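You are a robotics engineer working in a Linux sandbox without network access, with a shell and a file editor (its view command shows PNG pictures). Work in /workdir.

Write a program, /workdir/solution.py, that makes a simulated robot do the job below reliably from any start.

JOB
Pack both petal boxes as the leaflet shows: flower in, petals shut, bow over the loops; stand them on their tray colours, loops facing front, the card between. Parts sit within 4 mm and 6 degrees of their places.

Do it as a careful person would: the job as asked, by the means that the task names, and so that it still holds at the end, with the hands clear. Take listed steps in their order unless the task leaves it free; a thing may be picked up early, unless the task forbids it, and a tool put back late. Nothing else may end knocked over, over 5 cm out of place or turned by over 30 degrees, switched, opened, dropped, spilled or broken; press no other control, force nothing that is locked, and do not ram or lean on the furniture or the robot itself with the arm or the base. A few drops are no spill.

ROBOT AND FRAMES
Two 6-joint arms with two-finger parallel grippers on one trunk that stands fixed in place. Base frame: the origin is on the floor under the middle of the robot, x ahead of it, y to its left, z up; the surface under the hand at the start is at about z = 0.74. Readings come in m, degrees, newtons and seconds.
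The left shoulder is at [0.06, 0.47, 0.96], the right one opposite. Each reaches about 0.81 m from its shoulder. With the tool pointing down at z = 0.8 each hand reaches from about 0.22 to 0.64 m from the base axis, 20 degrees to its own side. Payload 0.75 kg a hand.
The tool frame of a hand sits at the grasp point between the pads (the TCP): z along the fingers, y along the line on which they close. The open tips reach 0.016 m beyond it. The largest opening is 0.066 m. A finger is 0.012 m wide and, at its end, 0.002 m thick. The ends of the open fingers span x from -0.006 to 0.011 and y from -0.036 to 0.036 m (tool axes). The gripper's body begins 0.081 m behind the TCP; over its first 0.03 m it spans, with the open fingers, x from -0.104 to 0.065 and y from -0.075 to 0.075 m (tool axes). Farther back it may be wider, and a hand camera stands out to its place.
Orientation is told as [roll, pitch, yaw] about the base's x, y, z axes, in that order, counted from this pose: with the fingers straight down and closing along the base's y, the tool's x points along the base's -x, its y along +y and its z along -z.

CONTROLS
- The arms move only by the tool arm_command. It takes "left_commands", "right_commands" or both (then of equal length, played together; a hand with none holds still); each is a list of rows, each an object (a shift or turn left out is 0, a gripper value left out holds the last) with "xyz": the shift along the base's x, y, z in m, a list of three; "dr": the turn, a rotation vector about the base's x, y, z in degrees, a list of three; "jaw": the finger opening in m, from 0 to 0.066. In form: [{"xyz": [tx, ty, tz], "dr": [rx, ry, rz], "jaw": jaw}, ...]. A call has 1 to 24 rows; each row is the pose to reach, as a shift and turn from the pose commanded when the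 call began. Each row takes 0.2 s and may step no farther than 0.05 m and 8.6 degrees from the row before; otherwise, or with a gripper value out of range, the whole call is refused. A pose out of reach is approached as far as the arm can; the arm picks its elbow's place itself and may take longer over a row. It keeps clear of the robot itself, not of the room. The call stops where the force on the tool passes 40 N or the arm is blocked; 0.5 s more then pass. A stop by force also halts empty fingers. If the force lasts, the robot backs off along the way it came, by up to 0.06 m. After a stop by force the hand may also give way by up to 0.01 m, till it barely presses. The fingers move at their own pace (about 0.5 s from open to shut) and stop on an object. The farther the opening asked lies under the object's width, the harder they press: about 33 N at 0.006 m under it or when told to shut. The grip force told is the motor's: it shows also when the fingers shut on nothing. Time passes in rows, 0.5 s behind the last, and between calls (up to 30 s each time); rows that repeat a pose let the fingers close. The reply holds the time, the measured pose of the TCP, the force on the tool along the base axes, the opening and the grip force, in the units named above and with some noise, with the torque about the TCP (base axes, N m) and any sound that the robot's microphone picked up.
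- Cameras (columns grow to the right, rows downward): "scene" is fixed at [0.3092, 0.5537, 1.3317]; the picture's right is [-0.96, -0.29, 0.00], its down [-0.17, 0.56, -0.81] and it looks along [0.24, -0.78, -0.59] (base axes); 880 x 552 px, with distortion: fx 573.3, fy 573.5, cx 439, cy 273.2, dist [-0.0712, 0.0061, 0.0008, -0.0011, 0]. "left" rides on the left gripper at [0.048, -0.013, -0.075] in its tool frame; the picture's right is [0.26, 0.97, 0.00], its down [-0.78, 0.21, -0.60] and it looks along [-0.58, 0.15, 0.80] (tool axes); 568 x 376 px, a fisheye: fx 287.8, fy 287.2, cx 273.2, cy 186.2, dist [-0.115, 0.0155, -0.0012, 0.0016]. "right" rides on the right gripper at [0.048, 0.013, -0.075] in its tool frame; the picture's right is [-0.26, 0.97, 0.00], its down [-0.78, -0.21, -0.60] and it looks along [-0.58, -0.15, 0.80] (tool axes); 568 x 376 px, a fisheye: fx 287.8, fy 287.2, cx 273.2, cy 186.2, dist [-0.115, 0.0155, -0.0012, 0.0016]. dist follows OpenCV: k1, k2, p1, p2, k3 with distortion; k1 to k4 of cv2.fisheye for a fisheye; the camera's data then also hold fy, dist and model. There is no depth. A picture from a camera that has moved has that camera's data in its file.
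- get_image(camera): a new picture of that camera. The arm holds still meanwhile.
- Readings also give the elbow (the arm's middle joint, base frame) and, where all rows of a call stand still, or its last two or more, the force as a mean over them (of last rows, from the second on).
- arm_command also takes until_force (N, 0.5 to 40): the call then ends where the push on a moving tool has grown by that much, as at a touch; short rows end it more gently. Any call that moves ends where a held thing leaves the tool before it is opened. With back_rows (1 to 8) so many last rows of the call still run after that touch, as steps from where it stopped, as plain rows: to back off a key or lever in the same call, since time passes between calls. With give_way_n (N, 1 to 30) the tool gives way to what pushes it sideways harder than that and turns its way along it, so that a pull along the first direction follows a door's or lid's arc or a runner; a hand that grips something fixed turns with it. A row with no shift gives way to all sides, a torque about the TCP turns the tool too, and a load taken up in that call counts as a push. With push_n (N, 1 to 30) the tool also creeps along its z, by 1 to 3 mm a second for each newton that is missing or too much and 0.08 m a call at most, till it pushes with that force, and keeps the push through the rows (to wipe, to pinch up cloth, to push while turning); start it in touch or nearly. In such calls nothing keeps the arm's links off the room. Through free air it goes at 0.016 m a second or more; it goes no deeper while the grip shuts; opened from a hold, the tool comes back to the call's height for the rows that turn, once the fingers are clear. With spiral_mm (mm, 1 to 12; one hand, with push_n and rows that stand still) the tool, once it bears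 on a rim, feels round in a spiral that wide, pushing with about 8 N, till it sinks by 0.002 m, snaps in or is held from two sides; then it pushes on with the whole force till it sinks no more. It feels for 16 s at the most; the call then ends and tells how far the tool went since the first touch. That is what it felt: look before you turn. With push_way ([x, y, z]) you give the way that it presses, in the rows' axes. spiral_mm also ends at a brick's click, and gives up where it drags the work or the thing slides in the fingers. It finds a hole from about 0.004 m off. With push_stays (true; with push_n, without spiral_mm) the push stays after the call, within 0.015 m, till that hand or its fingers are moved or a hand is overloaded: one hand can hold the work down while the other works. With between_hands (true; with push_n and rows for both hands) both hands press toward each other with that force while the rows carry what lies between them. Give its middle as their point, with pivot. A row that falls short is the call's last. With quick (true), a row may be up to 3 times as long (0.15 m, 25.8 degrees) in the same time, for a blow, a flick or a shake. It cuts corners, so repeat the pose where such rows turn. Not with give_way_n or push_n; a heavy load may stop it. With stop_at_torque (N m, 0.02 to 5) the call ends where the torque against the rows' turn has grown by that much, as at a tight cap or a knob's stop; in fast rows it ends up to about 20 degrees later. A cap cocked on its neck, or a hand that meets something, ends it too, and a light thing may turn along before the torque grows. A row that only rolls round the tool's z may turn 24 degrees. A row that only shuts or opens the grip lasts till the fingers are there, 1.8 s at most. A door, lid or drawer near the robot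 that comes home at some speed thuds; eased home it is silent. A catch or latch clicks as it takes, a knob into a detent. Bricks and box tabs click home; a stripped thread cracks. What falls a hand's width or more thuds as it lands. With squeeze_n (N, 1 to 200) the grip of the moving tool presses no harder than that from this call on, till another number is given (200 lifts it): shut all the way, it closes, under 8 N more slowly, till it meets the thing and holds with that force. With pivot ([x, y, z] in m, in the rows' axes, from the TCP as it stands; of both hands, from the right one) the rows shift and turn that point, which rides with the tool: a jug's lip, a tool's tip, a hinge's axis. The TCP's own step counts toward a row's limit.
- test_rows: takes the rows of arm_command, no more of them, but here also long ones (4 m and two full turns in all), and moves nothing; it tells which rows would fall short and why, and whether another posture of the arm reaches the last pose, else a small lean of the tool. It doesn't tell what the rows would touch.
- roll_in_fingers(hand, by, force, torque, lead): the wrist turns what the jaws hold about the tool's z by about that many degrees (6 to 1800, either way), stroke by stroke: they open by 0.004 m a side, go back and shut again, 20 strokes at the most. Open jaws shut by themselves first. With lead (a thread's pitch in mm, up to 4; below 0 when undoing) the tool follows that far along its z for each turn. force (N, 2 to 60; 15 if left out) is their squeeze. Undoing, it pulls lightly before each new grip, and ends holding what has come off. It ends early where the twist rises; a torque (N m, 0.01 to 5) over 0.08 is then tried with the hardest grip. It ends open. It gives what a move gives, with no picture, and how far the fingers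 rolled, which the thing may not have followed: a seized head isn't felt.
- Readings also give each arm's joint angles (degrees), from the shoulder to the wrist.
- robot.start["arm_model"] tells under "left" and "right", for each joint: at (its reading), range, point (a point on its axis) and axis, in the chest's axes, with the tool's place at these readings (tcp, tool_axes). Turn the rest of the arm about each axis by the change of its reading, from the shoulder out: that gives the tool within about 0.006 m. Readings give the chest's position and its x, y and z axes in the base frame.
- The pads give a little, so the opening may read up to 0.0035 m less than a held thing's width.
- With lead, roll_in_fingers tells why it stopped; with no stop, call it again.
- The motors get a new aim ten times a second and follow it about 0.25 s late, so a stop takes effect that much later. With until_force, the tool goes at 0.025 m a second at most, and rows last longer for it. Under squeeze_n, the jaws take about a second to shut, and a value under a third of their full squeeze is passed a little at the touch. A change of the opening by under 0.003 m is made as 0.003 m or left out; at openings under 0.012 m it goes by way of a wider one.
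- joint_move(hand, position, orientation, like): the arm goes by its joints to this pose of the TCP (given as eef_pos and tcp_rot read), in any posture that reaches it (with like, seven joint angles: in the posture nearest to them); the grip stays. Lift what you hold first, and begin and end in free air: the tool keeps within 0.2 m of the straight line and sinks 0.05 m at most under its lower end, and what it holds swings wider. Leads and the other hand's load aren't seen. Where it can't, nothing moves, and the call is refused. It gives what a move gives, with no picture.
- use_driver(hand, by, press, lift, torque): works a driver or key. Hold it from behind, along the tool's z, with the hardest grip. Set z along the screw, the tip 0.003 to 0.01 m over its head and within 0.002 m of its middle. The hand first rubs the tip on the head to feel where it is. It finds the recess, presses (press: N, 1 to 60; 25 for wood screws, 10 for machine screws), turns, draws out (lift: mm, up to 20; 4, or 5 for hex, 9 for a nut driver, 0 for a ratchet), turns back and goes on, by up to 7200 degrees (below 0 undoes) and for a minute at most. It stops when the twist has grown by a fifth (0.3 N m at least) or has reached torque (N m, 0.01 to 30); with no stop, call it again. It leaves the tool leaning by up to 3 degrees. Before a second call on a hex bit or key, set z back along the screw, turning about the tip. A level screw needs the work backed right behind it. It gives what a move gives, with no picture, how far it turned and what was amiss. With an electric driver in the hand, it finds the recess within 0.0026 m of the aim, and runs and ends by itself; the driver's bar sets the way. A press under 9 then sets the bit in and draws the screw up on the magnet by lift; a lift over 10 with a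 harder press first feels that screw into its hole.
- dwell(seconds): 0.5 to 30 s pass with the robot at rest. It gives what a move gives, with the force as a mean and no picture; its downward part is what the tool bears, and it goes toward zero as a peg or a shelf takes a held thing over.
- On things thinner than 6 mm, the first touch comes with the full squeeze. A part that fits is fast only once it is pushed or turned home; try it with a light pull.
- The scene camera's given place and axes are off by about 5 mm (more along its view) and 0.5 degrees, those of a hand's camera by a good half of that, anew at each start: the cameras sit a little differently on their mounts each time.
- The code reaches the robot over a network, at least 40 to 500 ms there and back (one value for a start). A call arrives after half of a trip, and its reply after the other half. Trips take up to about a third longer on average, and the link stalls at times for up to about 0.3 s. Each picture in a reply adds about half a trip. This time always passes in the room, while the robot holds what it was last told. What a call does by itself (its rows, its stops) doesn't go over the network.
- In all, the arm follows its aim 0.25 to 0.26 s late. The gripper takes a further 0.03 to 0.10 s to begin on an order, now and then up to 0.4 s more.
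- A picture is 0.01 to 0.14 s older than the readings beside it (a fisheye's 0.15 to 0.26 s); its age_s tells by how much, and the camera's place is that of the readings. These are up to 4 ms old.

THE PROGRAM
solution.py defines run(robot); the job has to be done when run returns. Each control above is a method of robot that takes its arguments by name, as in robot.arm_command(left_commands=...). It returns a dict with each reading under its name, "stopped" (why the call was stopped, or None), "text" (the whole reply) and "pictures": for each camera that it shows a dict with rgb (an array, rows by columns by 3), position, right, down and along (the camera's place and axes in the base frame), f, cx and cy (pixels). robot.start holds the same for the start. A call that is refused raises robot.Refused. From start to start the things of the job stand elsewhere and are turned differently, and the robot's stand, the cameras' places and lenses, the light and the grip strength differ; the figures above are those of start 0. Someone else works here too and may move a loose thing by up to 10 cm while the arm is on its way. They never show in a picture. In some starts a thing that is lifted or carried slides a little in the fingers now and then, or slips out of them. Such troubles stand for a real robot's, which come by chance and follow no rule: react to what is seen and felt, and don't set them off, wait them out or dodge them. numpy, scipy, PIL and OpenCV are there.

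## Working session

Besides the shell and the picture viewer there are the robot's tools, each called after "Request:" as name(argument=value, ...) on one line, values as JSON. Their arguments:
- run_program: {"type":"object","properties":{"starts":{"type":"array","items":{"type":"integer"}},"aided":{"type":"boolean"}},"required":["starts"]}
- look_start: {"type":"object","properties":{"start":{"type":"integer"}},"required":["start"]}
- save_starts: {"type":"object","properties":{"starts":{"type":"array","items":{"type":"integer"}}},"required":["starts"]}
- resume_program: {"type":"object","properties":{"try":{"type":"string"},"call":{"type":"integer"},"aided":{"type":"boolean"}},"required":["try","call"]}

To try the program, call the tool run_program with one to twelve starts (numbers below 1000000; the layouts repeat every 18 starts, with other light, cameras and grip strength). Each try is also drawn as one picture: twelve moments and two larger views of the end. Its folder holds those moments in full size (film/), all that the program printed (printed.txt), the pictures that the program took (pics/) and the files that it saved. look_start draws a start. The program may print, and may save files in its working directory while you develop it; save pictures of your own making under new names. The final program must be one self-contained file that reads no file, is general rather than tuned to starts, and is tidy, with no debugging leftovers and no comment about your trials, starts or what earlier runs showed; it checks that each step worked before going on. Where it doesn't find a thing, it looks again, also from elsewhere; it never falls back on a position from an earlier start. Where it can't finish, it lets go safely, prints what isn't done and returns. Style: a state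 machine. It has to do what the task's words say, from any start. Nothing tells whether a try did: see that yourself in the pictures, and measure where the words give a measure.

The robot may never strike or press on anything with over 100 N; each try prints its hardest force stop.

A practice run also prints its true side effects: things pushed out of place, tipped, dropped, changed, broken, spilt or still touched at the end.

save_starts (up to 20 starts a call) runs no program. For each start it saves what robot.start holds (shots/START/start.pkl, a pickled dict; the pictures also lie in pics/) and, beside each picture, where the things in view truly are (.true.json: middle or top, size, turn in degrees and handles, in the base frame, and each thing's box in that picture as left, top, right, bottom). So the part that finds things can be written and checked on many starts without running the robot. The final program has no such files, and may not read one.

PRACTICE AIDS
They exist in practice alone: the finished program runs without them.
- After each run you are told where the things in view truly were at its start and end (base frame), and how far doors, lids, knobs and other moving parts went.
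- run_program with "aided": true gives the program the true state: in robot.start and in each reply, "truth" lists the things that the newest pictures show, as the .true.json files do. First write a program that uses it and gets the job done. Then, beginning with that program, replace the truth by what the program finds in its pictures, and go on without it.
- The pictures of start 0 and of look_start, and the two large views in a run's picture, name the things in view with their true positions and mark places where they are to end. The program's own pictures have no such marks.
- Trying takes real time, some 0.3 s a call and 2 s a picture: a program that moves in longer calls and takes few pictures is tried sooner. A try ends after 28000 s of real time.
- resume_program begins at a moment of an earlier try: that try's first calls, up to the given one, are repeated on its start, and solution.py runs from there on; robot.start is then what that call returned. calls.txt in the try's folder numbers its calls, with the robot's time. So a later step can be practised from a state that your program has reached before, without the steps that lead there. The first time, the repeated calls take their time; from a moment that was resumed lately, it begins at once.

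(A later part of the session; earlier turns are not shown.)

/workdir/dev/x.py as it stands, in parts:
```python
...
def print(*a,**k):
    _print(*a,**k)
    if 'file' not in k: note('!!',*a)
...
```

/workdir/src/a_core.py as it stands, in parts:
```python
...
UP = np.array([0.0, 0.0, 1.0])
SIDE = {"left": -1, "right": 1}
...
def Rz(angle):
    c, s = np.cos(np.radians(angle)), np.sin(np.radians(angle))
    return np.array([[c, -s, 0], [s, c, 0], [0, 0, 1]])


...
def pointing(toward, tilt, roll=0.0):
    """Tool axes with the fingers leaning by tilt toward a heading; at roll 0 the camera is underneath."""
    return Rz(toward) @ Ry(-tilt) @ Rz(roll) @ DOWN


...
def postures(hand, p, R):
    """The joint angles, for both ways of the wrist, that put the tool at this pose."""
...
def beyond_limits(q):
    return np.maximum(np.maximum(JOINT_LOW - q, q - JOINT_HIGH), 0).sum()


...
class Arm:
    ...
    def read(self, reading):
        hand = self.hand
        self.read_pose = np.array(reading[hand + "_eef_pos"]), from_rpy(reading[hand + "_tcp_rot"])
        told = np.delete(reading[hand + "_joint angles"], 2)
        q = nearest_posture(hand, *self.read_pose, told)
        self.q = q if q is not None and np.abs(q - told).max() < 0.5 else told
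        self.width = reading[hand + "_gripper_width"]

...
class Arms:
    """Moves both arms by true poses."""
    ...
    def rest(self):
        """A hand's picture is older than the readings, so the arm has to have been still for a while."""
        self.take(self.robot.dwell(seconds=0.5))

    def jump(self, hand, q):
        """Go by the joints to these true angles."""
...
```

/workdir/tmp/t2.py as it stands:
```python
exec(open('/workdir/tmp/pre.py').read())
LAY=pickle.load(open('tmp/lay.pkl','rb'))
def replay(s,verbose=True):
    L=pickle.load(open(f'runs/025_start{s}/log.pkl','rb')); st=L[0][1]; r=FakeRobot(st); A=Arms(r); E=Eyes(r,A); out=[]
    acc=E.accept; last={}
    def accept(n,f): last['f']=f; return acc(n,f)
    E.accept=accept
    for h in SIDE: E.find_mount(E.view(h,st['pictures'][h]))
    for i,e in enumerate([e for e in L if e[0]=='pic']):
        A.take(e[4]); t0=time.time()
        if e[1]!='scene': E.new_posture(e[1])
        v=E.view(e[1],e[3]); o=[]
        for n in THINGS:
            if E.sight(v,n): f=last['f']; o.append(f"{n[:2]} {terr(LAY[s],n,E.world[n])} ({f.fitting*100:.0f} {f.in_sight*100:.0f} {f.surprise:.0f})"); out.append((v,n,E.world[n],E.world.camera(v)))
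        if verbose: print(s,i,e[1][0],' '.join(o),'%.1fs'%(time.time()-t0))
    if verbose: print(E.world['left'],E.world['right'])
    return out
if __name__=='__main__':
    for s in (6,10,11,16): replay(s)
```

```bash
cd /workdir && sed -n 400,800p src/d_job.py
```

```text
        self.arms.jaw(hand, 0)
        self.go(hand, at_tip(start + top + UP * 0.02, R), step=0.012)
        self.go(hand, at_tip(start + top + UP * 0.007, R), step=0.003)
        self.go(hand, at_tip(start + top - UP * 0.001, R), *[at_tip(end + top, R)] * 2, step=0.002, free=False)
        self.go(hand, raised(self.arms[hand].pose, 0.008), step=0.002, free=False)
        above = at_tip(end + UP * ABOVE, R)
        self.go(hand, above, (*above, OPEN), step=0.012)
        return self.eyes.view(hand)

    def push_off_rim(self, colour, k):
        """Take the side petal beside which a box's floor lies on the rim, and push the box over its pocket."""
        name, hand = colour + " box", self.hand_of(colour)
        _, pick = min(petal_grips(self.world[name], k),
                      key=lambda grip: grip[0] + strain(hand, grip[1]) + strain(hand, drawn_back(grip[1], 0.09)))
        inward = Rz(self.world[name][3] + 90 * k + 180)[:, 0]
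        way = inward * (max(0, (self.pocket(colour) - self.world[name][:3]) @ inward) + 0.0015)
        self.travel(hand, drawn_back(pick, 0.07))
        self.close_on(name, Transfer(0, hand, pick, None))
        self.go(hand, *[(pick[0] + way, pick[1])] * 2, step=0.002, free=False)
        self.let_go([0.002, 0.002, 0.002, 2, 3, 3, 9])
        self.over_box(colour)

    def sink(self, colour):
        """Press the box, by its flower, down into the middle of its pocket, whose rim raises the petals."""
        name = colour + " box"
        self.over_box(colour)
        for level in (0.011, 0.0098, 0.0086, 0.0074):
            box = self.world[name]
            rise = np.degrees(frame(box)[1][2, 1])
            high = 1 if rise > 0 else 3
            if abs(rise) > 6 and box[6 + high] > 60:        # a steeper petal would lever the box out when gripped
                self.push_off_rim(colour, high)
                box = self.world[name]
            flat = box[6:].mean() > 60
            start = np.r_[self.world[FLOWER_OF[colour] if flat else name][:2], box[2]]
            middle = self.pocket(colour) if flat or hangs(box) else pocket_under(box)
            end = np.r_[start[:2] + np.clip((middle - start)[:2], -0.0035, 0.0035), TABLE + level]
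            if not self.see_open_box(self.press_flower(colour, start, end), colour, end):
                raise Trouble(f"the {name} does not show in its pocket")
            if sum(petal_tips(self.world[name])) < OPEN + 0.004 and not hangs(self.world[name]):
                return
        raise Trouble(f"the {name} does not sink into its pocket")

    def both(self, function):
        """For each hand, what a function gives for the colour of its box."""
        return {self.hand_of(colour): function(colour) for colour in POCKET_AT}

    def way_round(self, colour):
        """Waypoints that slide the fingers down the outside of a box's side petals.

        Where these gape widely, the hand leans, and the lower finger first pushes the wider petal in.
        """
        box, R, (radii, heights) = self.world[colour + " box"], self.tool_over(colour), side_profile(9)
        tips, narrowest = petal_tips(box), OPEN if self.wedged else 0.055
        wider = Rz(box[3])[:, 1] * (1 if tips[0] > tips[1] else -1)
        middle, sweep = box[:3] + wider * abs(tips[0] - tips[1]) / 2, max(0, (sum(tips) - OPEN) / 2 + 0.007)
        leant = turn(np.cross(UP, wider) * 11 * (sweep > 0)) @ R
        beside = [at_tip(middle + wider * sweep + UP * z, leant) for z in (0.09, 0.078, 0.066, 0.066, 0.055, 0.055)]
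        inward = [at_tip(middle - wider * sweep + UP * z, axes) for z, axes in [(0.055, leant)] * 2 + [(0.047, R)]]
        return beside + inward + [
            (*at_tip(pocket_under(box) + UP * z, R), np.clip(2 * np.interp(z, heights, radii) + 0.003, narrowest, OPEN))
            for z in np.arange(0.044, PINCH, -0.004)]

    def straddle(self):
        """Bring each hand's fingers round its box."""
        for colour in sorted(POCKET_AT, key=lambda colour: abs(self.arms[self.hand_of(colour)].pose[0][1])):
            self.over_box(colour, alone=False)
            if colour in self.unseated:
                raise Trouble(f"the {colour} box does not sit in its pocket")
        self.together(self.both(self.way_round), free=False, squeeze_n=5, until_force=15)
        for colour in POCKET_AT:
            box = self.world[colour + " box"]
            self.expect(colour + " box", (pocket_under(box), Rz(box[3])), [0.001] * 3 + [1] * 4, [0] * 4)
        self.centre(0.0008)

    def centre(self, within):
        """Centre the hands on their boxes, and leave their joints without strain."""
        def centred(colour):
            axes = self.tool_over(colour, WEDGED * self.side_of(colour) if self.wedged else None)
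            return at_tip(self.world[colour + " box"][:3] + UP * PINCH, axes)
        goals = self.both(centred)
        self.together({hand: [goal, goal] for hand, goal in goals.items()})
        self.arms.settle(goals, within)
        self.arms.relax()

    def pinch(self):
        """Press the side petals shut, so gently that the flowers do not shift."""
        least, most = GRIPS["shut box"].widths
        self.arms.jaws(SIDE, 0, squeeze_n=3)
        for hand in SIDE:
            if not least < self.arms[hand].width < most:
                self.wedged = False
                raise Trouble(f"the {hand} hand's grip on its box is {self.arms[hand].width * 1000:.0f} mm wide")

    def wedge(self):
        """Twist the pinched boxes, against each other so that the tray stays, until the pockets' walls shut the loop
        petals and keep all four shut; then ease the fingers off."""
        def twist(colour):
            return OVERTWIST + (0 if self.wedged else WEDGED - self.twist_of(colour) * self.side_of(colour))
        twists = self.both(twist)
        self.arms.jaws(SIDE, 0, squeeze_n=20)
        self.arms.roll({hand: [angle / 2, angle, angle] for hand, angle in twists.items()})
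        self.arms.jaws(SIDE, 0, 2, squeeze_n=1.5)
        self.arms.jaws(SIDE, OPEN, 2)
        self.arms.roll({hand: [-OVERTWIST] * 2 for hand in SIDE})
        self.wedged = True
        for colour in POCKET_AT:
            box = self.world[colour + " box"]
            yaw = box[3] + WEDGED * self.side_of(colour) - self.twist_of(colour)
            self.expect(colour + " box", (box[:3], Rz(yaw)), [0.001] * 3 + [1] * 4)

    def side_petals(self, colour):
        """The side petals' angles of a box that stands between its hand's fingers, or None where they don't show."""
        name, view = colour + " box", self.eyes.view(self.hand_of(colour))
        box = gauge(view, self.world.camera(view), colour, self.world[name])
        if box is None:
            return None
        where = np.r_[box[:2], TABLE + POCKET_FLOOR], Rz(box[3])
        self.expect(name, where, [0.001, 0.001, 0.0003, 1, 0.2, 0.2, 1], box[6:])
        return box[[7, 9]] if box[7] + box[9] > PLAY - 1 else None      # less than the play: a finger touches one

    def gape(self):
        """The side petals' angles of both boxes, which also tell where the tray has crept."""
        angles = {colour: self.side_petals(colour) for colour in POCKET_AT}
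        green, pink = (pocket_under(self.world[colour + " box"]) for colour in POCKET_AT)
        where = np.r_[(green + pink)[:2] / 2, TABLE], Rz(heading(pink - green))
        self.expect("tray", where, [0.002, 0.002, 0.0003, 1, 0.2, 0.2])
        return angles

    def off_centre(self, colour):
        box, pose = self.world[colour + " box"], self.arms[self.hand_of(colour)].pose
        return (abs((tip_of(pose) - box[:3]) @ Rz(box[3])[:, 1]) > 0.0015
                or np.linalg.norm(turn_of(pose[1] @ self.tool_over(colour).T)) > 3)

    def toward_wider(self, colour, angles):
        """A shift that takes a box toward the side petal which gapes more."""
        lopsided = 0 if angles is None else angles[0] - angles[1]
        return Rz(self.world[colour + " box"][3])[:, 1] * np.clip(0.0002 * lopsided, -0.0006, 0.0006)

    def even_out(self, limit):
        """Wedge the straddled boxes anew until no side petal gapes over the limit."""
        unseen = 0
        for cycle in range(12):
            angles = self.gape()
            if any(pair is None for pair in angles.values()):
                unseen += 1
            elif np.max(list(angles.values())) <= limit + 0.04 * cycle:
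                return self.rise()
            if unseen > 2:
                raise Trouble("the gaps between the petals do not show")
            if not cycle or any(map(self.off_centre, POCKET_AT)):
                self.centre(0.0004)
            self.arms.shift(self.both(lambda colour: self.toward_wider(colour, angles[colour])))
            self.pinch()
            self.wedge()
        raise Trouble("the petals do not stay shut")

    def rise(self):
        """Draw the open fingers up from round the boxes."""
        heights = np.linspace(0, ABOVE - PINCH, 7)
        self.together({hand: [raised(self.arms[hand].pose, z) for z in heights] for hand in SIDE}, squeeze_n=200)

    def shut(self, limit=NEARLY_SHUT):
        """Press the side petals shut, then the loop petals."""
        self.straddle()
        if not self.wedged:
            self.pinch()
            self.wedge()
        self.even_out(limit)

    def tighten(self):
        self.shut(SHUT)

    # ------------------------------------------------------------ bows, places and card

    def seat_of_bow(self, colour, yaw=0):
        box = self.world[colour + " box"]
        return box[:3] + UP * BOW_SEAT, Rz(box[3] + yaw)

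    def lower_to(self, place, deeper, step):
        """Lower a hand to a pose; gives by how much it stays off it."""
        hand = self.holding.hand
        self.go(hand, *[raised(place, -deeper)] * 2, step=step, free=False)
        return self.arms[hand].pose[0] - place[0]

    def poise(self, goal, height):
        """Bring the held thing exactly over a frame; gives the tool pose that has it in that frame."""
        hand, place = self.holding.hand, self.pose_for(goal)
        self.go(hand, raised(place, height + 0.007))
        self.hover(hand, raised(place, height))
        return place

    def slide_on(self, goal):
        """Lower the held bow into a frame; gives whether it went there, else it is raised again."""
        hand, place = self.holding.hand, self.poise(goal, 0.033)
        width = self.arms[hand].width
        if self.lower_to(place, 0.002, 0.004)[2] < 0.005 and abs(self.arms[hand].width - width) < 0.002:
            return True
        self.go(hand, raised(place, 0.04), step=0.01, free=False)
        return False

    def bow(self, colour):
        """Slide a bow down over both loops."""
        name, box = self.bow_of(colour), colour + " box"

        def goals():
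            return [(0, self.seat_of_bow(colour, a)) for a in (0, 180)]
        self.within_reach(name, goals(), colour)
        transfer = self.reach_for(name, goals(), box)
        hand = transfer.hand
        self.close_on(name, transfer)
        self.carry(transfer.goal)
        p, R = self.arms[hand].pose
        for back in (0.03, 0.045, 0.015):
            self.go(hand, (p - back * R[:, 0] * [1, 1, 0], R))
            if self.check_held(box) and self.slide_on(nearest(goals(), transfer.goal)):
                break
        else:
            raise Trouble(f"the bow does not slide over the {box}'s loops")
        self.let_go([0.002, 0.002, 0.002, 3, 3, 3])
        if (name not in self.look(hand, box, name)
                or np.linalg.norm(self.world[name][:3] - self.seat_of_bow(colour)[0]) > 0.005):
            raise Trouble(f"the bow does not sit on the {box}")
        self.packed.add(name)
        self.bows[colour] = name

    def reseat(self, colour):
        """Take a packed box by its loops, square it and lower it into its pocket."""
        name, hand = colour + " box", self.hand_of(colour)

        def pick():
            box = self.world[name]
            return at_tip(box[:3] + UP * LOOPS, pointing(wrap(box[3] + 90, 180), 0))
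        self.travel(hand, raised(pick(), 0.04))
        self.look(hand, "tray")
        self.see_box(hand, colour)
        floor, square = self.pocket(colour, POCKET_FLOOR), Rz(self.world[name][3] - self.twist_of(colour))
        self.close_on(name, Transfer(0, hand, pick(), None), GRIPS["loops"])
        self.go(hand, raised(self.arms[hand].pose, floor[2] + 0.02 - self.world[name][2]), step=0.005)
        for aside in (0, 0.002, -0.002, 0.004, -0.004):
            above = self.pose_for((floor + square @ [aside, 0, 0.016], square))
            self.go(hand, raised(above, 0.004), step=0.005)
            self.hover(hand, above)
            self.feel_down(hand, above, 0.0155)
            if self.held_frame()[0][2] < floor[2] + 0.004:
                break
            self.go(hand, raised(above, 0.004), step=0.005, free=False)
        self.let_go([0.002, 0.002, 0.002, 2, 1, 1, 6])

    def seat(self):
        """See that boxes which have slipped from the fingers sit in their pockets again."""
        for colour in sorted(self.unseated):
            self.over_box(colour)
            if colour in self.unseated:
                self.reseat(colour)

    def turn_box(self, colour):
        """Lift the pinched box out of its pocket and stand it there with the loops facing front."""
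        name, hand = colour + " box", self.hand_of(colour)
        self.arms.jaw(hand, 0, squeeze_n=GRIPS["shut box"].squeeze)
        self.hold(hand, name, GRIPS["shut box"])
        self.unseated.add(colour)
        floor, yaw = self.held_frame()[0], self.world[name][3] - self.twist_of(colour)
        turned = Rz(yaw - 90 * self.side_of(colour))
        way_out = (0, Rz(yaw)), (0.021, Rz(yaw)), (0.021, Rz(yaw)), (0.021, turned)
        self.go(hand, *[self.pose_for((floor + UP * z, axes)) for z, axes in way_out], step=0.007)
        self.check_held()
        place = self.poise((floor - TURNING_DRIFT, turned), 0.019)
        miss = self.lower_to(place, 0.001, 0.003)
        if np.linalg.norm(miss) > 0.0045:       # an edge rests on the rim, which pushes the hand toward the pocket
            way = miss * [1, 1, 0] / np.linalg.norm(miss[:2])
            self.lower_to((place[0] + 0.009 * way, place[1]), -0.002, 0.002)
            floor, place = floor + 0.005 * way, (place[0] + 0.005 * way, place[1])
            miss = self.lower_to(place, 0.001, 0.002)
        self.feel_held()
        self.holding = None
        self.expect(name, (floor, turned), [0.002, 0.002, 0.0003, 1.5, 0.2, 0.2, 1], [0, 5, 0, 5])
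        if np.linalg.norm(miss) > 0.0045:
            raise Trouble(f"the {name} does not go into its pocket")
        self.unseated.discard(colour)

    def stand(self):
        """Turn one box after the other, while the other hand keeps its box shut and the tray in place."""
        self.straddle()
        if self.wedged:
            self.gape()
            self.centre(0.0004)
        self.pinch()
        self.wedged = False
        for colour in POCKET_AT:
            if not self.faces_front(colour):
                self.turn_box(colour)
        self.arms.relax()
        self.wedge()
        self.even_out(NEARLY_SHUT)

    def level_card(self, where):
        """Stand the held card in a frame on the tray's top and grip it anew; it then sits level in the fingers."""
        hand, R, normal = self.holding.hand, self.pose_for(where)[1], where[1][:, 1]
        R = turn(np.degrees(np.cross(R[:, 1], normal * np.sign(normal @ R[:, 1])))) @ R
        pose = at_tip(where[0] + UP * 0.044 - R[:, 2] * 0.009 / R[2, 2], R)
        self.go(hand, raised(pose, 0.012))
        self.go(hand, pose, pose, step=0.004, free=False)
        self.arms.jaw(hand, 0.012)
        self.arms.jaw(hand, 0)
        self.holding = self.holding._replace(inside=carried(where, self.arms[hand].pose, ORIGIN))
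        self.go(hand, raised(pose, 0.006), raised(pose, 0.022), free=False)

    def card(self):
        """Stand the card in the tray's slot, turned until its ends touch both walls, which then keep it upright."""
        def goal(along=0.0, turned=0):
            tray, yaw = self.world["tray"], self.world["card"][3]
            axes = Rz(yaw + wrap(tray[3] - yaw, 180) + turned)
            return tray[:3] + axes @ [along, 0, POCKET_FLOOR], axes
        transfer = self.reach_for("card", [(0, goal())])
        hand = transfer.hand
        self.close_on("card", transfer)
        self.carry(transfer.goal)
        beside = UP * (TRAY_TOP - POCKET_FLOOR) - self.pose_for(goal())[1][:, 1] * [1, 1, 0] * HAND_CAMERA[hand][0][1]
        for along in (0, 0.0015, -0.0015, 0, 0.0025, -0.0025):
            p, axes = goal(5 * along)
            self.level_card((p + beside, axes))
            if self.check_held("tray"):
                above = raised(self.poise(goal(along), 0.016), 0.016)
                self.work_in(above, 0.0145)
                if self.held_frame()[0][2] < TABLE + POCKET_FLOOR + 0.003:
                    break
                self.go(hand, raised(above, 0.012), step=0.01, free=False)
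            self.world.loosen("tray", [0.002, 0.002, 0, 1])
        else:
            raise Trouble("the card does not go into its slot")
        self.go(hand, *[self.pose_for((self.held_frame()[0], goal(turned=4)[1]))] * 2, free=False)
        self.arms.jaw(hand, 0, 2, squeeze_n=1.5)
        self.let_go([0.002, 0.002, 0.002, 2, 3, 3])

    def see_card(self, hand, pose, turns):
        """Look at the card, which may be turned in its slot in these ways; gives its upward axis in the tray's axes."""
        self.travel(hand, pose)
        middle, axes = frame(self.world["tray"])
        guesses = []
        for leant in (axes @ turn(vector) for vector in turns):
            lift = 0.035 * abs(leant[2, 0])
            foot = middle + UP * (POCKET_RIM + lift) - leant[:, 2] * (POCKET_RIM - POCKET_FLOOR)
            guesses.append([*values_of(foot, leant), TRAY_TOP - POCKET_FLOOR - lift])
        spread = [0.002, 0.002, 0.0005, 1.5, 3, 3, 0.0005]
        if not self.eyes.choose(self.eyes.view(hand), "card", guesses, spread, (12, 8, 5, 3, 3)):
            raise Trouble("the card does not stand in its slot")
        return np.degrees(np.arcsin(frame(self.world["card"])[1][:, 2] @ axes))

    def card_upright(self):
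        """Look at the card's face, whether a corner has stayed out of the slot, and along it, whether it leans."""
        hand, (middle, axes) = self.hand_of("pink"), frame(self.world["tray"])
        ahead = wrap(heading(axes[:, 1]), 180)
        before = at_tip(middle + Rz(ahead) @ [-0.06, 0, 0.096], pointing(ahead, 0))
        if abs(self.see_card(hand, before, [[0, angle, 0] for angle in (-10, -5, 0, 5, 10)])[0]) > 4:
            return False
        p, R = at_tip(middle + UP * 0.096, pointing(ahead - 90 * SIDE[hand], 0))
        over = p - R[:, 1] * HAND_CAMERA[hand][0][1], R
        return abs(self.see_card(hand, over, [[angle, 0, 0] for angle in (-8, -4, 0, 4, 8)])[1]) < 4.8

    def upright(self):
        """Set the card anew while it is not upright; gives whether it had to be touched."""
        for touches in range(3):
            if self.card_upright():
                return touches > 0
            self.card()
        raise Trouble("the card does not stay upright")

    # ------------------------------------------------------------ after a trouble

    def put_back(self):
        """Set a thing that is still held down where it was taken; one that has slipped out is to be sought."""
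        (hand, name, grip, _), held = self.holding, self.still_held()
        if held and name != "tray" and np.linalg.norm(self.held_frame()[0] - self.taken_from[0]) > 0.005:
            self.carry(self.taken_from)
            self.hover(hand, raised(self.pose_for(self.taken_from), 0.016))
            self.go(hand, self.pose_for(self.taken_from), step=0.005, free=False)
        self.let_go([0.005, 0.005, 0.001, 4, 2, 2, 6])
        if grip in PACKED_GRIPS:
            where = self.taken_from[0] + UP * 0.006, Rz(self.world[name][3])
            self.expect(name, where, [0.004, 0.004, 0.006, 12, 1, 1, 6], [0, 15, 0, 15])
        elif not held:
            self.eyes.lose(name)
        elif self.taken_from[0][2] < TABLE + 0.003:
            self.lay_flat(name)

    def let_all_go(self):
        """Empty both hands and take them out of the way."""
        if self.holding:
            self.put_back()
        for hand in SIDE:
            if self.arms[hand].width > GRIPS["shut box"].widths[0]:
                self.arms.jaw(hand, OPEN, 2)
            pose = self.arms[hand].pose
            if tip_of(pose)[2] < TABLE + 0.11:
                way_out = between(pose, drawn_back(pose, TABLE + 0.11 - tip_of(pose)[2]), 0.012, 1)
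                self.go(hand, *[unstretched(hand, higher) for higher in way_out], free=False)
            self.arms.jaw(hand, OPEN, squeeze_n=200)
        for hand in SIDE:
            self.park(hand)
```

```bash
cd /workdir && cp solution.py tmp/final_solution.py && cat dev/x.py | head -80; echo ------; cat dev/rb.py; echo ------; cat dev/t2.py; echo -----; for s in 1014 1016 1017 1019 1021 1023; do tail -2 runs/091_start$s/calls.txt | cut -c1-200; done
```

```text
# ---- development harness
import pickle,traceback,time,sys
np.set_printoptions(precision=2,suppress=True,linewidth=200)
LOG=[]; TRUTH={}; MISS=[]
TN={'green box':'green favour box','pink box':'pink favour box','tray':'wooden favour tray','rose':'yellow wax rose','peony':'purple wax peony','card':'greeting card'}
def _truth(r):
    bows=[t for t in r.get('truth',[]) or [] if t['name']=='ribbon bow']
    for t in r.get('truth',[]) or []:
        if t['name']!='ribbon bow': TRUTH[t['name']]=t
    if len(bows)==2: TRUTH['bow0'],TRUTH['bow1']=bows
    elif bows:
        t=bows[0]; ks=[k for k in TRUTH if k.startswith('bow')]; d=[np.linalg.norm(np.array(TRUTH[k]['centre'])-t['centre']) for k in ks]
        TRUTH[ks[int(np.argmin(d))] if len(ks)==2 or (d and min(d)<0.01) else 'bow%d'%len(ks)]=t
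class Spy:
    def __init__(s,robot):
        s.r=robot; s.start=robot.start; s.Refused=robot.Refused; s.last=robot.start; s.n=0; _truth(robot.start); s.p=None
        LOG.append(('start',{k:v for k,v in robot.start.items() if k!='text'}))
    def __getattr__(s,name):
        f=getattr(s.r,name)
        def call(**kw):
            r=f(**kw); s.n+=1; _truth(r)
            if name=='get_image':
                pic=dict(r['pictures'][kw['camera']]); pic['rgb']=cv2.imencode('.jpg',pic['rgb'],[1,97,cv2.IMWRITE_JPEG_SAMPLING_FACTOR,cv2.IMWRITE_JPEG_SAMPLING_FACTOR_444])[1]
                w=s.p.world; LOG.append(('pic',kw['camera'],'c%d %s'%(s.n,sys._getframe(2).f_code.co_name),pic,{k:v for k,v in s.last.items() if k not in('pictures','text','truth')},dict(TRUTH),(dict(w.at),w.x.copy(),w.P.copy(),dict(s.p.eyes.sightings),set(s.p.eyes.loose),s.p.holding and tuple(s.p.holding[:2])+(tuple(s.p.holding[2]),s.p.holding[3]))))
            elif 'left_eef_pos' in r:
                s.last=r; LOG.append(('move',{k:v for k,v in r.items() if k not in('pictures','text')},name,kw,s.n))
                extra={k:v for k,v in r.items() if k not in s.start and 'allow a turn' not in k and 'mean force' not in k and k not in('truth','stopped')}
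                if extra or r['stopped']: note('  call',s.n,'stopped',r['stopped'],extra)
            return r
        return call
def note(*a): print(*a,file=open('notes.txt','a'))
def tru(n,near=None):
    ts=[t for k,t in TRUTH.items() if k==TN.get(n) or n.endswith('bow') and k.startswith('bow')]
    return None if not ts else ts[0] if near is None else min(ts,key=lambda t:np.linalg.norm(near[:2]-t['centre'][:2]))
def petals(col):
    x=TRUTH[col+' favour box']; out=[None]*4
    for n in ('left','right','front loop','back loop'):
        t=TRUTH.get(f'{col} box {n} petal')
        if t: out[int(round((heading(np.subtract(t['pivot'],x['centre']))-x['yaw'])/90))%4]=t['now']
    return out
def tinfo(n,v):
    t=tru(n,v)
    if t is None: return ''
    return 'true %s yaw %.1f tilt %.1f %s'%(np.round(np.multiply(t['centre'],1e3)).astype(int),t['yaw'],t.get('tilt',0),petals(n.split()[0]) if 'box' in n else '')
def watch(p):
    spy=p.robot; spy.p=p; acc=p.eyes.accept; fit=p.world.fit
    def fit2(view,name,start,reaches):
        f=fit(view,name,start,reaches); v=f.x[p.world.at[name]]
        if sys._getframe(2).f_code.co_name!='take_in' and sys._getframe(3).f_code.co_name!='take_in':
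            note(f'  c{spy.n} {view.camera[0]} {name}: fit {f.fitting*100:.0f} sight {f.in_sight*100:.0f} sur {f.surprise:.0f}',np.round(np.r_[v[:3]*1e3,v[3:]],1),tinfo(name,v))
        return f
    p.world.fit=fit2
    play=p.arms.play
    def play2(plans,free=True,**o):
        r=play(plans,free,**o)
        for h,pl in plans.items(): MISS.append((spy.n,h,free,len(pl),tip_of(p.arms[h].pose)-tip_of(forward(h,pl[-1][0])),p.arms[h].q+p.arms[h].offset-pl[-1][0]))
        return r
    p.arms.play=play2
JOB=[None]
def dump(p,tag):
    d={k:v for k,v in p.__dict__.items() if k not in('robot','arms','eyes','world','last_view','holding')}
    j=JOB[0]; enc=lambda t:(t.state.name,t.colour)
    pickle.dump((d,p.world.at,p.world.x,p.world.P,p.eyes.sightings,p.eyes.loose,p.eyes.wood,{h:(a.command,a.learnt) for h,a in p.arms.arm.items()},dict(TRUTH),p.robot.n,(enc(j.task),[enc(t) for t in j.done]),p.eyes.fallen),open('s%d.pkl'%p.robot.n,'wb'))
    note('== call',p.robot.n,'t %.0f'%p.robot.last['time_s'],'real %.0f'%(time.time()-T0),tag)
def undump(p,fn):
    D=pickle.load(open(fn,'rb'))
    d,p.world.at,p.world.x,p.world.P,p.eyes.sightings,p.eyes.loose,p.eyes.wood,A,T,p.robot.n=D[:10]; p.__dict__.update(d); p.holding=None
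    TRUTH.update(T); p.eyes.uncalibrated=set(); p.eyes.fallen=D[11] if len(D)>11 else set()
    for h in A: p.arms[h].command,p.arms[h].learnt=A[h]; p.arms[h].offset=p.world.offset(h)
    if len(D)>10: dec=lambda t:Task(State[t[0]],t[1]); JOB[0].task=dec(D[10][0]); JOB[0].done=set(map(dec,D[10][1]))
T0=time.time(); _print=print
def print(*a,**k):
    _print(*a,**k)
    if 'file' not in k: note('!!',*a)
def verdict():
    try:
        t=TRUTH['wooden favour tray']; R=Rz(t['yaw']); rel=lambda x,o:np.round((np.subtract(x['centre'],o)@R)[:2]*1e3).astype(int).tolist()
        out=['tray %s %d'%(t['centre'][:2],t['yaw'])]
------
import json,glob,os
from PIL import Image
def rebuild(p,run,upto,done,packed):
    class A: pass
    for f in sorted(glob.glob(f'/workdir/runs/{run}/pics/*.png')):
        n,cam=os.path.basename(f)[:-4].split('_')
        if int(n)>upto: break
        pic=json.load(open(f[:-4]+'.json')); pic['rgb']=np.array(Image.open(f).convert('RGB'))
        if cam!='scene':
            Rc=squared(np.transpose([pic[k] for k in ('right','down','along')])); R=Rc@HAND_CAMERA[cam][1].T
            a=p.arms[cam]; keep=a.q,a.width
            a.q=postures(cam,np.array(pic['position'])-R@HAND_CAMERA[cam][0],R)[0]; a.width=0.0659; p.eyes.new_posture(cam)
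        v=p.eyes.view(cam,pic)
        if int(n)>0 or cam=='scene': p.take_in(v)
        if cam!='scene': a.q,a.width=keep
    for cam in ('scene','left','right'): p.robot.get_image(camera=cam)
    for name in THINGS:
        t=tru(name,p.world[name]) if 'bow' not in name else TRUTH.get('bow%d'%BOWS.index(name))
        if t is None or name=='card': continue
        v,s=lying(name); v[:2]=t['centre'][:2]; v[3]=t['yaw']; s[:2]=0.0012; s[3]=min(s[3],1)
        if 'box' in name and t['centre'][2]>0.742:
            v[2]=t['centre'][2]; v[6:]=[a or 40 for a in petals(name.split()[0])]; s[2]=0.001; s[4:6]=3; s[6:]=6; p.eyes.loose.discard(name)
        if name in packed: p.eyes.loose.discard(name); p.packed.add(name)
        p.world.put(name,v,s); p.eyes.sightings[name]=3
    p.eyes.loose.discard('tray'); p.tray_fetched=True; p.surveys=1
    for h in SIDE: p.eyes.new_posture(h)
    p.arms.relax()
    j=JOB[0]; j.done=set(PLAN[:done]); j.task=PLAN[done]
    note('rebuilt',{n:np.round(p.world[n],3) for n in THINGS},p.world['left'],p.world['right'])
def learnt_from(p,fn):
    A=pickle.load(open(fn,'rb'))[7]
    for h in A: p.arms[h].learnt=A[h][1]
    note('learnt',A)
------
def shot(p,tag,hand='left',c='green'):
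    p.arms.rest(); p.robot.get_image(camera=hand); b=TRUTH[c+' favour box']
    note(tag,'tip',tip_of(p.arms[hand].pose)*1e3,'w',p.arms[hand].width,p.arms[hand].force,b['centre'],b['tilt'],petals(c),TRUTH['wooden favour tray']['centre'],TRUTH[TN[FLOWER_OF[c]]]['centre'])
def sync(p):
    for h in SIDE: p.arms.jump(h,postures(h,*raised(p.arms[h].pose,0.02))[0])
_lg=Hands.let_go
def _lg2(p,spread):
    h=p.holding.hand; c=p.holding.name.split()[0]
    if 'box' in p.holding.name: shot(p,'pushed',h,c)
    _lg(p,spread)
    if c in POCKET_AT: shot(p,'let go',h,c)
Hands.let_go=_lg2
def main(p):
    rebuild(p,'069_start1004',36,9,['rose','peony']); sync(p)
    drive(p,Task(State.BOW,'green'),2)
-----
483 737.2 s arm_command
484 741.9 s arm_command
464 795.5 s arm_command
465 800.3 s arm_command
510 891.8 s arm_command
511 896.4 s arm_command
479 761.9 s arm_command
480 766.6 s arm_command
469 727.3 s arm_command
470 731.8 s arm_command
505 835.3 s arm_command
506 840.0 s arm_command
```

```bash
cd /workdir && cat src/a_core.py
```

```text
"""Packs two petal boxes and stands them on their tray, with the card between them.

The tray is slid to where both hands reach it. Each box gets its flower while it rests on its pocket; pressed down, the
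pocket's rim raises its petals, and the pocket's walls keep them shut. The bows then go over the loops, the boxes are
turned to face front and the card is set into its slot. The state machine at the end of the file gives the order.
"""
from collections import Counter, namedtuple
from enum import Enum

import cv2
import numpy as np
from scipy.interpolate import CubicSpline, PchipInterpolator
from scipy.spatial import cKDTree

# Lengths are in m and angles in degrees unless a name or a comment says otherwise.
TABLE = 0.74
UP = np.array([0.0, 0.0, 1.0])
SIDE = {"left": -1, "right": 1}
OTHER = {"left": "right", "right": "left"}
OPEN = 0.066


class Trouble(Exception):
    """A step did not come out as it should."""


# ---------------------------------------------------------------- geometry

def turn(vector):
    return cv2.Rodrigues(np.radians(np.asarray(vector, float)))[0]


def turn_of(R):
    sine = np.array([R[2, 1] - R[1, 2], R[0, 2] - R[2, 0], R[1, 0] - R[0, 1]]) / 2
    size, cosine = np.linalg.norm(sine), (np.trace(R) - 1) / 2
    if size < 1e-7:
        return np.degrees(cv2.Rodrigues(R)[0].ravel())
    return sine / size * np.degrees(np.arctan2(size, cosine))


def Rz(angle):
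    c, s = np.cos(np.radians(angle)), np.sin(np.radians(angle))
    return np.array([[c, -s, 0], [s, c, 0], [0, 0, 1]])


def Ry(angle):
    c, s = np.cos(np.radians(angle)), np.sin(np.radians(angle))
    return np.array([[c, 0, s], [0, 1, 0], [-s, 0, c]])


def wrap(angle, period=360):
    return (angle + period / 2) % period - period / 2


def heading(vector):
    return np.degrees(np.arctan2(vector[1], vector[0]))


def squared(M):
    u, _, v = np.linalg.svd(M)
    return u @ v


DOWN = np.diag([-1.0, 1.0, -1.0])


def from_rpy(rpy):
    return Rz(rpy[2]) @ Ry(rpy[1]) @ turn([rpy[0], 0, 0]) @ DOWN


def to_rpy(R):
    M = R @ DOWN
    return np.degrees([np.arctan2(M[2, 1], M[2, 2]), -np.arcsin(np.clip(M[2, 0], -1, 1)),
                       np.arctan2(M[1, 0], M[0, 0])])


def pointing(toward, tilt, roll=0.0):
    """Tool axes with the fingers leaning by tilt toward a heading; at roll 0 the camera is underneath."""
    return Rz(toward) @ Ry(-tilt) @ Rz(roll) @ DOWN


# ---------------------------------------------------------------- the arms

UPPER_ARM, ELBOW_BEND, FOREARM, HAND = 0.3059, 11.31, 0.3, 0.2
JOINT_LOW = np.array([-170, -100, 22, -170, -102, -172])
JOINT_HIGH = np.array([170, 68, 172, 170, 122, 172])
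TIP = np.array([0.0037, 0.0, 0.016])    # middle of the fingers' ends, tool frame


def shoulder(hand):
    return np.array([0.06, -0.47 * SIDE[hand], 0.96])


def links(hand, q):
    """Elbow, wrist and the tool's axes."""
    s = SIDE[hand]
    base = Rz(s * q[0])
    fore = base @ Ry(q[1] + q[2])
    elbow = shoulder(hand) + UPPER_ARM * (base @ Ry(q[1] + ELBOW_BEND))[:, 2]
    return elbow, elbow + FOREARM * fore[:, 2], fore @ Rz(s * q[3]) @ Ry(q[4]) @ Rz(s * q[5])


def forward(hand, q):
    _, wrist, R = links(hand, q)
    return wrist + HAND * R[:, 2], R


def postures(hand, p, R):
    """The joint angles, for both ways of the wrist, that put the tool at this pose."""
    s = SIDE[hand]
    w = p - HAND * R[:, 2] - shoulder(hand)
    d = np.linalg.norm(w)
    if not 0.05 < d < UPPER_ARM + FOREARM:
        return []
    bend = np.degrees(np.arccos((d * d - UPPER_ARM ** 2 - FOREARM ** 2) / (2 * UPPER_ARM * FOREARM)))
    lean = np.degrees(np.arccos(w[2] / d) - np.arccos((d * d + UPPER_ARM ** 2 - FOREARM ** 2) / (2 * UPPER_ARM * d)))
    M = (Rz(heading(w)) @ Ry(lean + bend)).T @ R
    a, b, c = heading(M[:, 2]), np.degrees(np.arccos(np.clip(M[2, 2], -1, 1))), heading([-M[2, 0], M[2, 1]])
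    arm = [s * heading(w), lean - ELBOW_BEND, bend + ELBOW_BEND]
    return [np.array(arm + [s * a, b, s * c]), np.array(arm + [wrap(s * a + 180), -b, wrap(s * c + 180)])]


def nearest_posture(hand, p, R, near):
    found = [near + wrap(q - near) for q in postures(hand, p, R)]
    return min(found, key=lambda q: np.abs(q - near).sum()) if found else None


def beyond_limits(q):
    return np.maximum(np.maximum(JOINT_LOW - q, q - JOINT_HIGH), 0).sum()


def between(start, end, step, angle_step):
    """Poses along a straight line, without the first."""
    spin = turn_of(end[1] @ start[1].T)
    n = max(1, int(np.ceil(max(np.linalg.norm(end[0] - start[0]) / step, np.linalg.norm(spin) / angle_step))))
    return [(start[0] + (end[0] - start[0]) * i / n, turn(spin * i / n) @ start[1]) for i in range(1, n + 1)]


class Arm:
    """One arm, with a model of its joints' sag and friction that learns from every free move."""

    def __init__(self, hand, reading):
        self.hand = hand
        self.offset = np.zeros(6)          # true joint angles less the readings
        self.learnt = np.zeros((2, 6))     # extra lag of each joint, going down and going up
        self.read(reading)
        self.command = self.read_pose

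    def read(self, reading):
        hand = self.hand
        self.read_pose = np.array(reading[hand + "_eef_pos"]), from_rpy(reading[hand + "_tcp_rot"])
        told = np.delete(reading[hand + "_joint angles"], 2)
        q = nearest_posture(hand, *self.read_pose, told)
        self.q = q if q is not None and np.abs(q - told).max() < 0.5 else told
        self.width = reading[hand + "_gripper_width"]

    @property
    def pose(self):
        return forward(self.hand, self.q + self.offset)

    def lag(self, q, way):
        """How far each joint stays from its command while it moves in this way (-1 to 1)."""
        s = SIDE[self.hand]
        elbow, wrist, R = links(self.hand, q)
        out, fore = Rz(s * q[0])[:, 0], (wrist - elbow) / FOREARM
        at_elbow = out @ (0.39 * fore + 0.09 * R[:, 2])
        at_shoulder = at_elbow + 2 * out @ (elbow - shoulder(self.hand))
        weight = np.cross(R[:, 2], -UP)
        pitch_axis = R @ Rz(-s * q[5])[:, 1]
        sag = np.array([0, 1.48 * at_shoulder, 1.27 * at_elbow, 0.65 * s * fore @ weight, 0.3 * pitch_axis @ weight, 0])
        friction = np.array([0.16, 0.17 + 0.87 * abs(at_shoulder), 0.48, 0.17, 0.2, 0.18])
        idle = np.array([0, -0.18, 0, 0, 0, 0]) * (1 - way * way)
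        return sag + idle - friction * way + self.learnt[0] * (1 - way) / 2 + self.learnt[1] * (1 + way) / 2

    def joint_path(self, poses, q=None):
        """True joint angles along the poses, or None where the arm cannot follow them."""
        q = self.q + self.offset if q is None else q
        path = []
        for p, R in poses:
            nxt = nearest_posture(self.hand, p, R, q)
            if nxt is None or beyond_limits(nxt) > beyond_limits(q) or np.abs(nxt - q).max() > 35:
                return None
            path.append(nxt)
            q = nxt
        return path

    def commands(self, path):
        """The poses to command so that the joints run along the path, and the way in which each ends."""
        last, way, out = self.q, np.zeros(6), []
        for true in path:
            q = true - self.offset
            if np.abs(q - last).max() > 1e-6:
                way = np.tanh((q - last) / 0.04)
            out.append(forward(self.hand, q - self.lag(q, way)))
            last = q
        return out, way

    def learn(self, goal, way):
        miss = self.q + self.offset - goal
        if np.abs(miss).max() < 2.5:
            for side, moved in enumerate((way < -0.7, way > 0.7)):
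                self.learnt[side] += 0.35 * np.clip(miss, -0.6, 0.6) * moved


class Arms:
    """Moves both arms by true poses."""

    def __init__(self, robot):
        self.robot = robot
        self.arm = {hand: Arm(hand, robot.start) for hand in SIDE}

    def __getitem__(self, hand):
        return self.arm[hand]

    def take(self, reply):
        for arm in self.arm.values():
            arm.read(reply)
        return reply

    def send(self, rows, **options):
        """Command rows of (position, axes, jaw) for each hand; gives the reason for a stop, or None."""
        count = max(len(r) for r in rows.values())
        for first in range(0, count, 24):
            call, ends = {}, {}
            for hand, poses in rows.items():
                piece = (poses + poses[-1:] * count)[first:min(first + 24, count)]
                p0, R0 = self[hand].command
                call[hand + "_commands"] = [{"xyz": (p - p0).tolist(), "dr": turn_of(R @ R0.T).tolist(),
                                             **({} if jaw is None else {"jaw": float(jaw)})} for p, R, jaw in piece]
                ends[hand] = piece[-1][:2]
            reply = self.take(self.robot.arm_command(**call, **options))
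            stop = reply["stopped"] or next((key for key in reply if "out of reach" in key), None)
            for hand in rows:
                self[hand].command = self[hand].read_pose if stop else ends[hand]
            if stop:
                return stop
        return None

    def play(self, plans, free=True, **options):
        """Run rows of (true joint angles, jaw) for each hand; gives the reason for a stop, or None."""
        rows, ways = {}, {}
        for hand, plan in plans.items():
            poses, ways[hand] = self[hand].commands([q for q, _ in plan])
            rows[hand], last = [], self[hand].command
            for pose, (_, jaw) in zip(poses, plan):
                rows[hand] += [(*piece, jaw) for piece in between(last, pose, 0.048, 8.3)]
                last = pose
        stop = self.send(rows, **options)
        if free and not stop:
            for hand, plan in plans.items():
                self[hand].learn(plan[-1][0], ways[hand])
        return stop

    def roll(self, angles):
        """Turn the command of each hand's last joint by these angles; the other joints stay as they are."""
        rows = {}
        for hand in angles:
            p, R = self[hand].command
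            rows[hand] = [(p, R @ Rz(SIDE[hand] * angle), None) for angle in angles[hand]]
        self.send(rows)

    def shift(self, shifts):
        """Shift each hand's command."""
        self.send({hand: [(self[hand].command[0] + shift, self[hand].command[1], None)]
                   for hand, shift in shifts.items()})

    def relax(self):
        """Command both arms to stay just where they are."""
        self.play({hand: [(arm.q + arm.offset, None)] * 2 for hand, arm in self.arm.items()}, free=False)

    def plan(self, hand, waypoints, step=0.03, angle_step=7.5):
        """Rows along straight lines through waypoints (position, axes) or (position, axes, jaw)."""
        poses, jaws, last = [], [], self[hand].pose
        for point in waypoints:
            line = between(last, point[:2], step, angle_step)
            poses += line
            jaws += [point[2] if len(point) > 2 else None] * len(line)
            last = point[:2]
        path = self[hand].joint_path(poses)
        if path is None:
            raise Trouble(f"the {hand} arm cannot follow a path")
        return list(zip(path, jaws))

    def settle(self, goals, within=0.0008):
        """Correct small misses of the poses {hand: (position, axes)}, more leniently the longer it takes."""
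        for lenience in (0, 0, 0, 0.0005, 0.0008, 0.0012, 0.0016, 0.002):
            off = {hand: goal for hand, goal in goals.items()
                   if np.linalg.norm(self[hand].pose[0] - goal[0]) > within + lenience}
            if not off:
                return
            self.play({hand: self.plan(hand, [goal]) * 2 for hand, goal in off.items()})

    def jaws(self, hands, width, rows=1, **options):
        call = {hand + "_commands": [{"jaw": float(width)}] * rows for hand in hands}
        self.take(self.robot.arm_command(**call, **options))

    def jaw(self, hand, width, rows=1, **options):
        self.jaws([hand], width, rows, **options)
        return self[hand].width

    def rest(self):
        """A hand's picture is older than the readings, so the arm has to have been still for a while."""
        self.take(self.robot.dwell(seconds=0.5))

    def jump(self, hand, q):
        """Go by the joints to these true angles."""
        arm = self[hand]
        told = q - arm.offset
        p, R = forward(hand, told)
        reply = self.take(self.robot.joint_move(hand=hand, position=p.tolist(), orientation=to_rpy(R).tolist(),
                                                like=np.insert(told, 2, 0.0).tolist()))
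        arm.command = arm.read_pose if reply["stopped"] else (p, R)
        return reply["stopped"]
```

```bash
cd /workdir && cat > dev/probe.py <<'EOF'

SEEN = {}
def grab(robot, cam):
    r = robot.get_image(camera=cam)
    for t in r.get('truth') or []:
        SEEN[t['name']] = t
def run(robot):
    arms = Arms(robot)
    grab(robot, 'scene')
    for colour, flower in (('green', 'yellow wax rose'), ('pink', 'purple wax peony')):
        box = np.array(SEEN[colour + ' favour box']['centre'])
        hand = 'left' if box[1] > 0 else 'right'
        home = arms[hand].q.copy()
        s = SIDE[hand]
        for head, tilt, back, up in [(0, 0, .05, .14), (45*s, 0, .05, .14), (90*s, 0, .05, .14), (135*s, 0, .05, .14),
                                     (-45*s, 0, .05, .14), (45*s, 20, .09, .13), (90*s, 30, .10, .12), (30*s, 0, .02, .13),
                                     (60*s, 0, .02, .13), (120*s, 0, .02, .13), (-30*s, 0, .02, .13), (0, 0, -.03, .13),
                                     (40*s, 10, .07, .12), (50*s, 10, .07, .12), (-40*s, 0, .03, .12), (-50*s, 0, .03, .12)]:
            if flower in SEEN:
                break
            R = pointing(head, tilt)
            p = box + Rz(head) @ [-back, 0, up]
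            qs = [q for q in postures(hand, p, R) if beyond_limits(q) == 0]
            if not qs:
                continue
            try:
                arms.jump(hand, min(qs, key=lambda q: np.abs(q - arms[hand].q).sum()))
            except robot.Refused as e:
                print('refused', e); continue
            arms.rest(); grab(robot, hand)
        if flower in SEEN:
            f, b = SEEN[flower], SEEN[colour + ' favour box']
            print(flower, f['centre'], 'tilt', f.get('tilt'), 'box', b['centre'], 'off mm',
                  np.round(1e3 * np.subtract(f['centre'], b['centre']), 1))
        else:
            print(flower, 'not seen')
        if np.abs(arms[hand].q - home).max() > 1:
            p, R = arms[hand].pose
            arms.jump(hand, min(postures(hand, p + UP * 0.06, R), key=lambda q: np.abs(q - arms[hand].q).sum()))
            arms.jump(hand, home)
EOF
cat src/a_core.py dev/probe.py > solution.py && python3 -c "import ast;ast.parse(open('solution.py').read())"
```

```text
(no output)
```

Request:
resume_program(try="091_start1014", call=484, aided=true)

```text
start 1014: the program ran to its end; ended at 742 s after 1 calls; force stops 0; side effects: none; picture: runs/092_start1014/film.png
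truly, at the start (base frame, m): wooden favour tray middle [0.538, -0.063, 0.749], turned -84.0 degrees; green favour box middle [0.378, 0.114, 0.74], turned -67.0 degrees; yellow wax rose middle [0.419, -0.038, 0.755], turned -23.0 degrees; ribbon bow middle [0.328, 0.003, 0.746], turned -176.0 degrees; pink favour box middle [0.31, -0.083, 0.74], turned -105.0 degrees; purple wax peony middle [0.429, -0.343, 0.75], turned 62.0 degrees; ribbon bow middle [0.529, -0.287, 0.746], turned -4.0 degrees; greeting card middle [0.622, -0.273, 0.773], turned -97.0 degrees; pink box back loop petal middle [0.295, -0.138, 0.757], turned to 72.1 degrees (shut 0.0, open 70.0); green box right petal middle [0.332, 0.094, 0.752], turned to 72.2 degrees (shut 0.0, open 70.0); pink box front loop petal middle [0.324, -0.028, 0.757], turned to 72.1 degrees (shut 0.0, open 70.0); pink box left petal middle [0.358, -0.096, 0.752], turned to 72.2 degrees (shut 0.0, open 70.0); green box back loop petal middle [0.4, 0.062, 0.757], turned to 72.1 degrees (shut 0.0, open 70.0); green box front loop petal middle [0.355, 0.166, 0.757], turned to 72.1 degrees (shut 0.0, open 70.0); pink box right petal middle [0.261, -0.07, 0.752], turned to 72.2 degrees (shut 0.0, open 70.0); green box left petal middle [0.424, 0.134, 0.752], turned to 72.2 degrees (shut 0.0, open 70.0)
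truly, at the end (base frame, m): wooden favour tray middle [0.338, 0.004, 0.749], turned -90.0 degrees; green favour box middle [0.338, 0.094, 0.746], turned -176.0 degrees; yellow wax rose middle [0.339, 0.094, 0.762], turned -78.0 degrees; ribbon bow middle [0.339, 0.094, 0.81], turned 4.0 degrees; pink favour box middle [0.339, -0.086, 0.746], turned -4.0 degrees; purple wax peony middle [0.339, -0.086, 0.757], turned 108.0 degrees; ribbon bow middle [0.338, -0.086, 0.81], turned 176.0 degrees; greeting card middle [0.338, 0.004, 0.771], turned -89.0 degrees; brass finial middle [0.289, 0.53, 0.755], turned -90.0 degrees; green wax tablet middle [0.409, 0.525, 0.785], turned -90.0 degrees; yellow wax tablet middle [0.409, 0.605, 0.785], turned -90.0 degrees; pink wax tablet middle [0.489, 0.525, 0.785], turned -90.0 degrees; tablet holder middle [0.449, 0.565, 0.75], turned -90.0 degrees; blue wax tablet middle [0.489, 0.605, 0.785], turned -90.0 degrees; pink box right petal middle [0.337, -0.113, 0.772], turned to 5.0 degrees (shut 0.0, open 70.0); green box right petal middle [0.336, 0.12, 0.772], turned to 4.7 degrees (shut 0.0, open 70.0)
truly, parts that move: pink box back loop petal turns from 0 (shut) to 70 (open) degrees: 72.1 at the start, -0 to 72.1 on the way, -0 at the end; green box right petal turns from 0 (shut) to 70 (open) degrees: 72.2 at the start, -0 to 84 on the way, 4.7 at the end; pink box front loop petal turns from 0 (shut) to 70 (open) degrees: 72.1 at the start, -0 to 72.1 on the way, -0 at the end; pink box left petal turns from 0 (shut) to 70 (open) degrees: 72.2 at the start, -0 to 84 on the way, 4.8 at the end; green box back loop petal turns from 0 (shut) to 70 (open) degrees: 72.1 at the start, -0 to 72.5 on the way, -0 at the end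; green box front loop petal turns from 0 (shut) to 70 (open) degrees: 72.1 at the start, -0 to 72.6 on the way, -0 at the end; pink box right petal turns from 0 (shut) to 70 (open) degrees: 72.2 at the start, -0 to 72.7 on the way, 5 at the end; green box left petal turns from 0 (shut) to 70 (open) degrees: 72.2 at the start, -0 to 84 on the way, 5.1 at the end
yellow wax rose [0.339, 0.094, 0.762] tilt 0 box [0.338, 0.094, 0.746] off mm [ 1.  0. 16.]
purple wax peony [0.339, -0.086, 0.757] tilt 0 box [0.339, -0.086, 0.746] off mm [ 0.  0. 11.]
```

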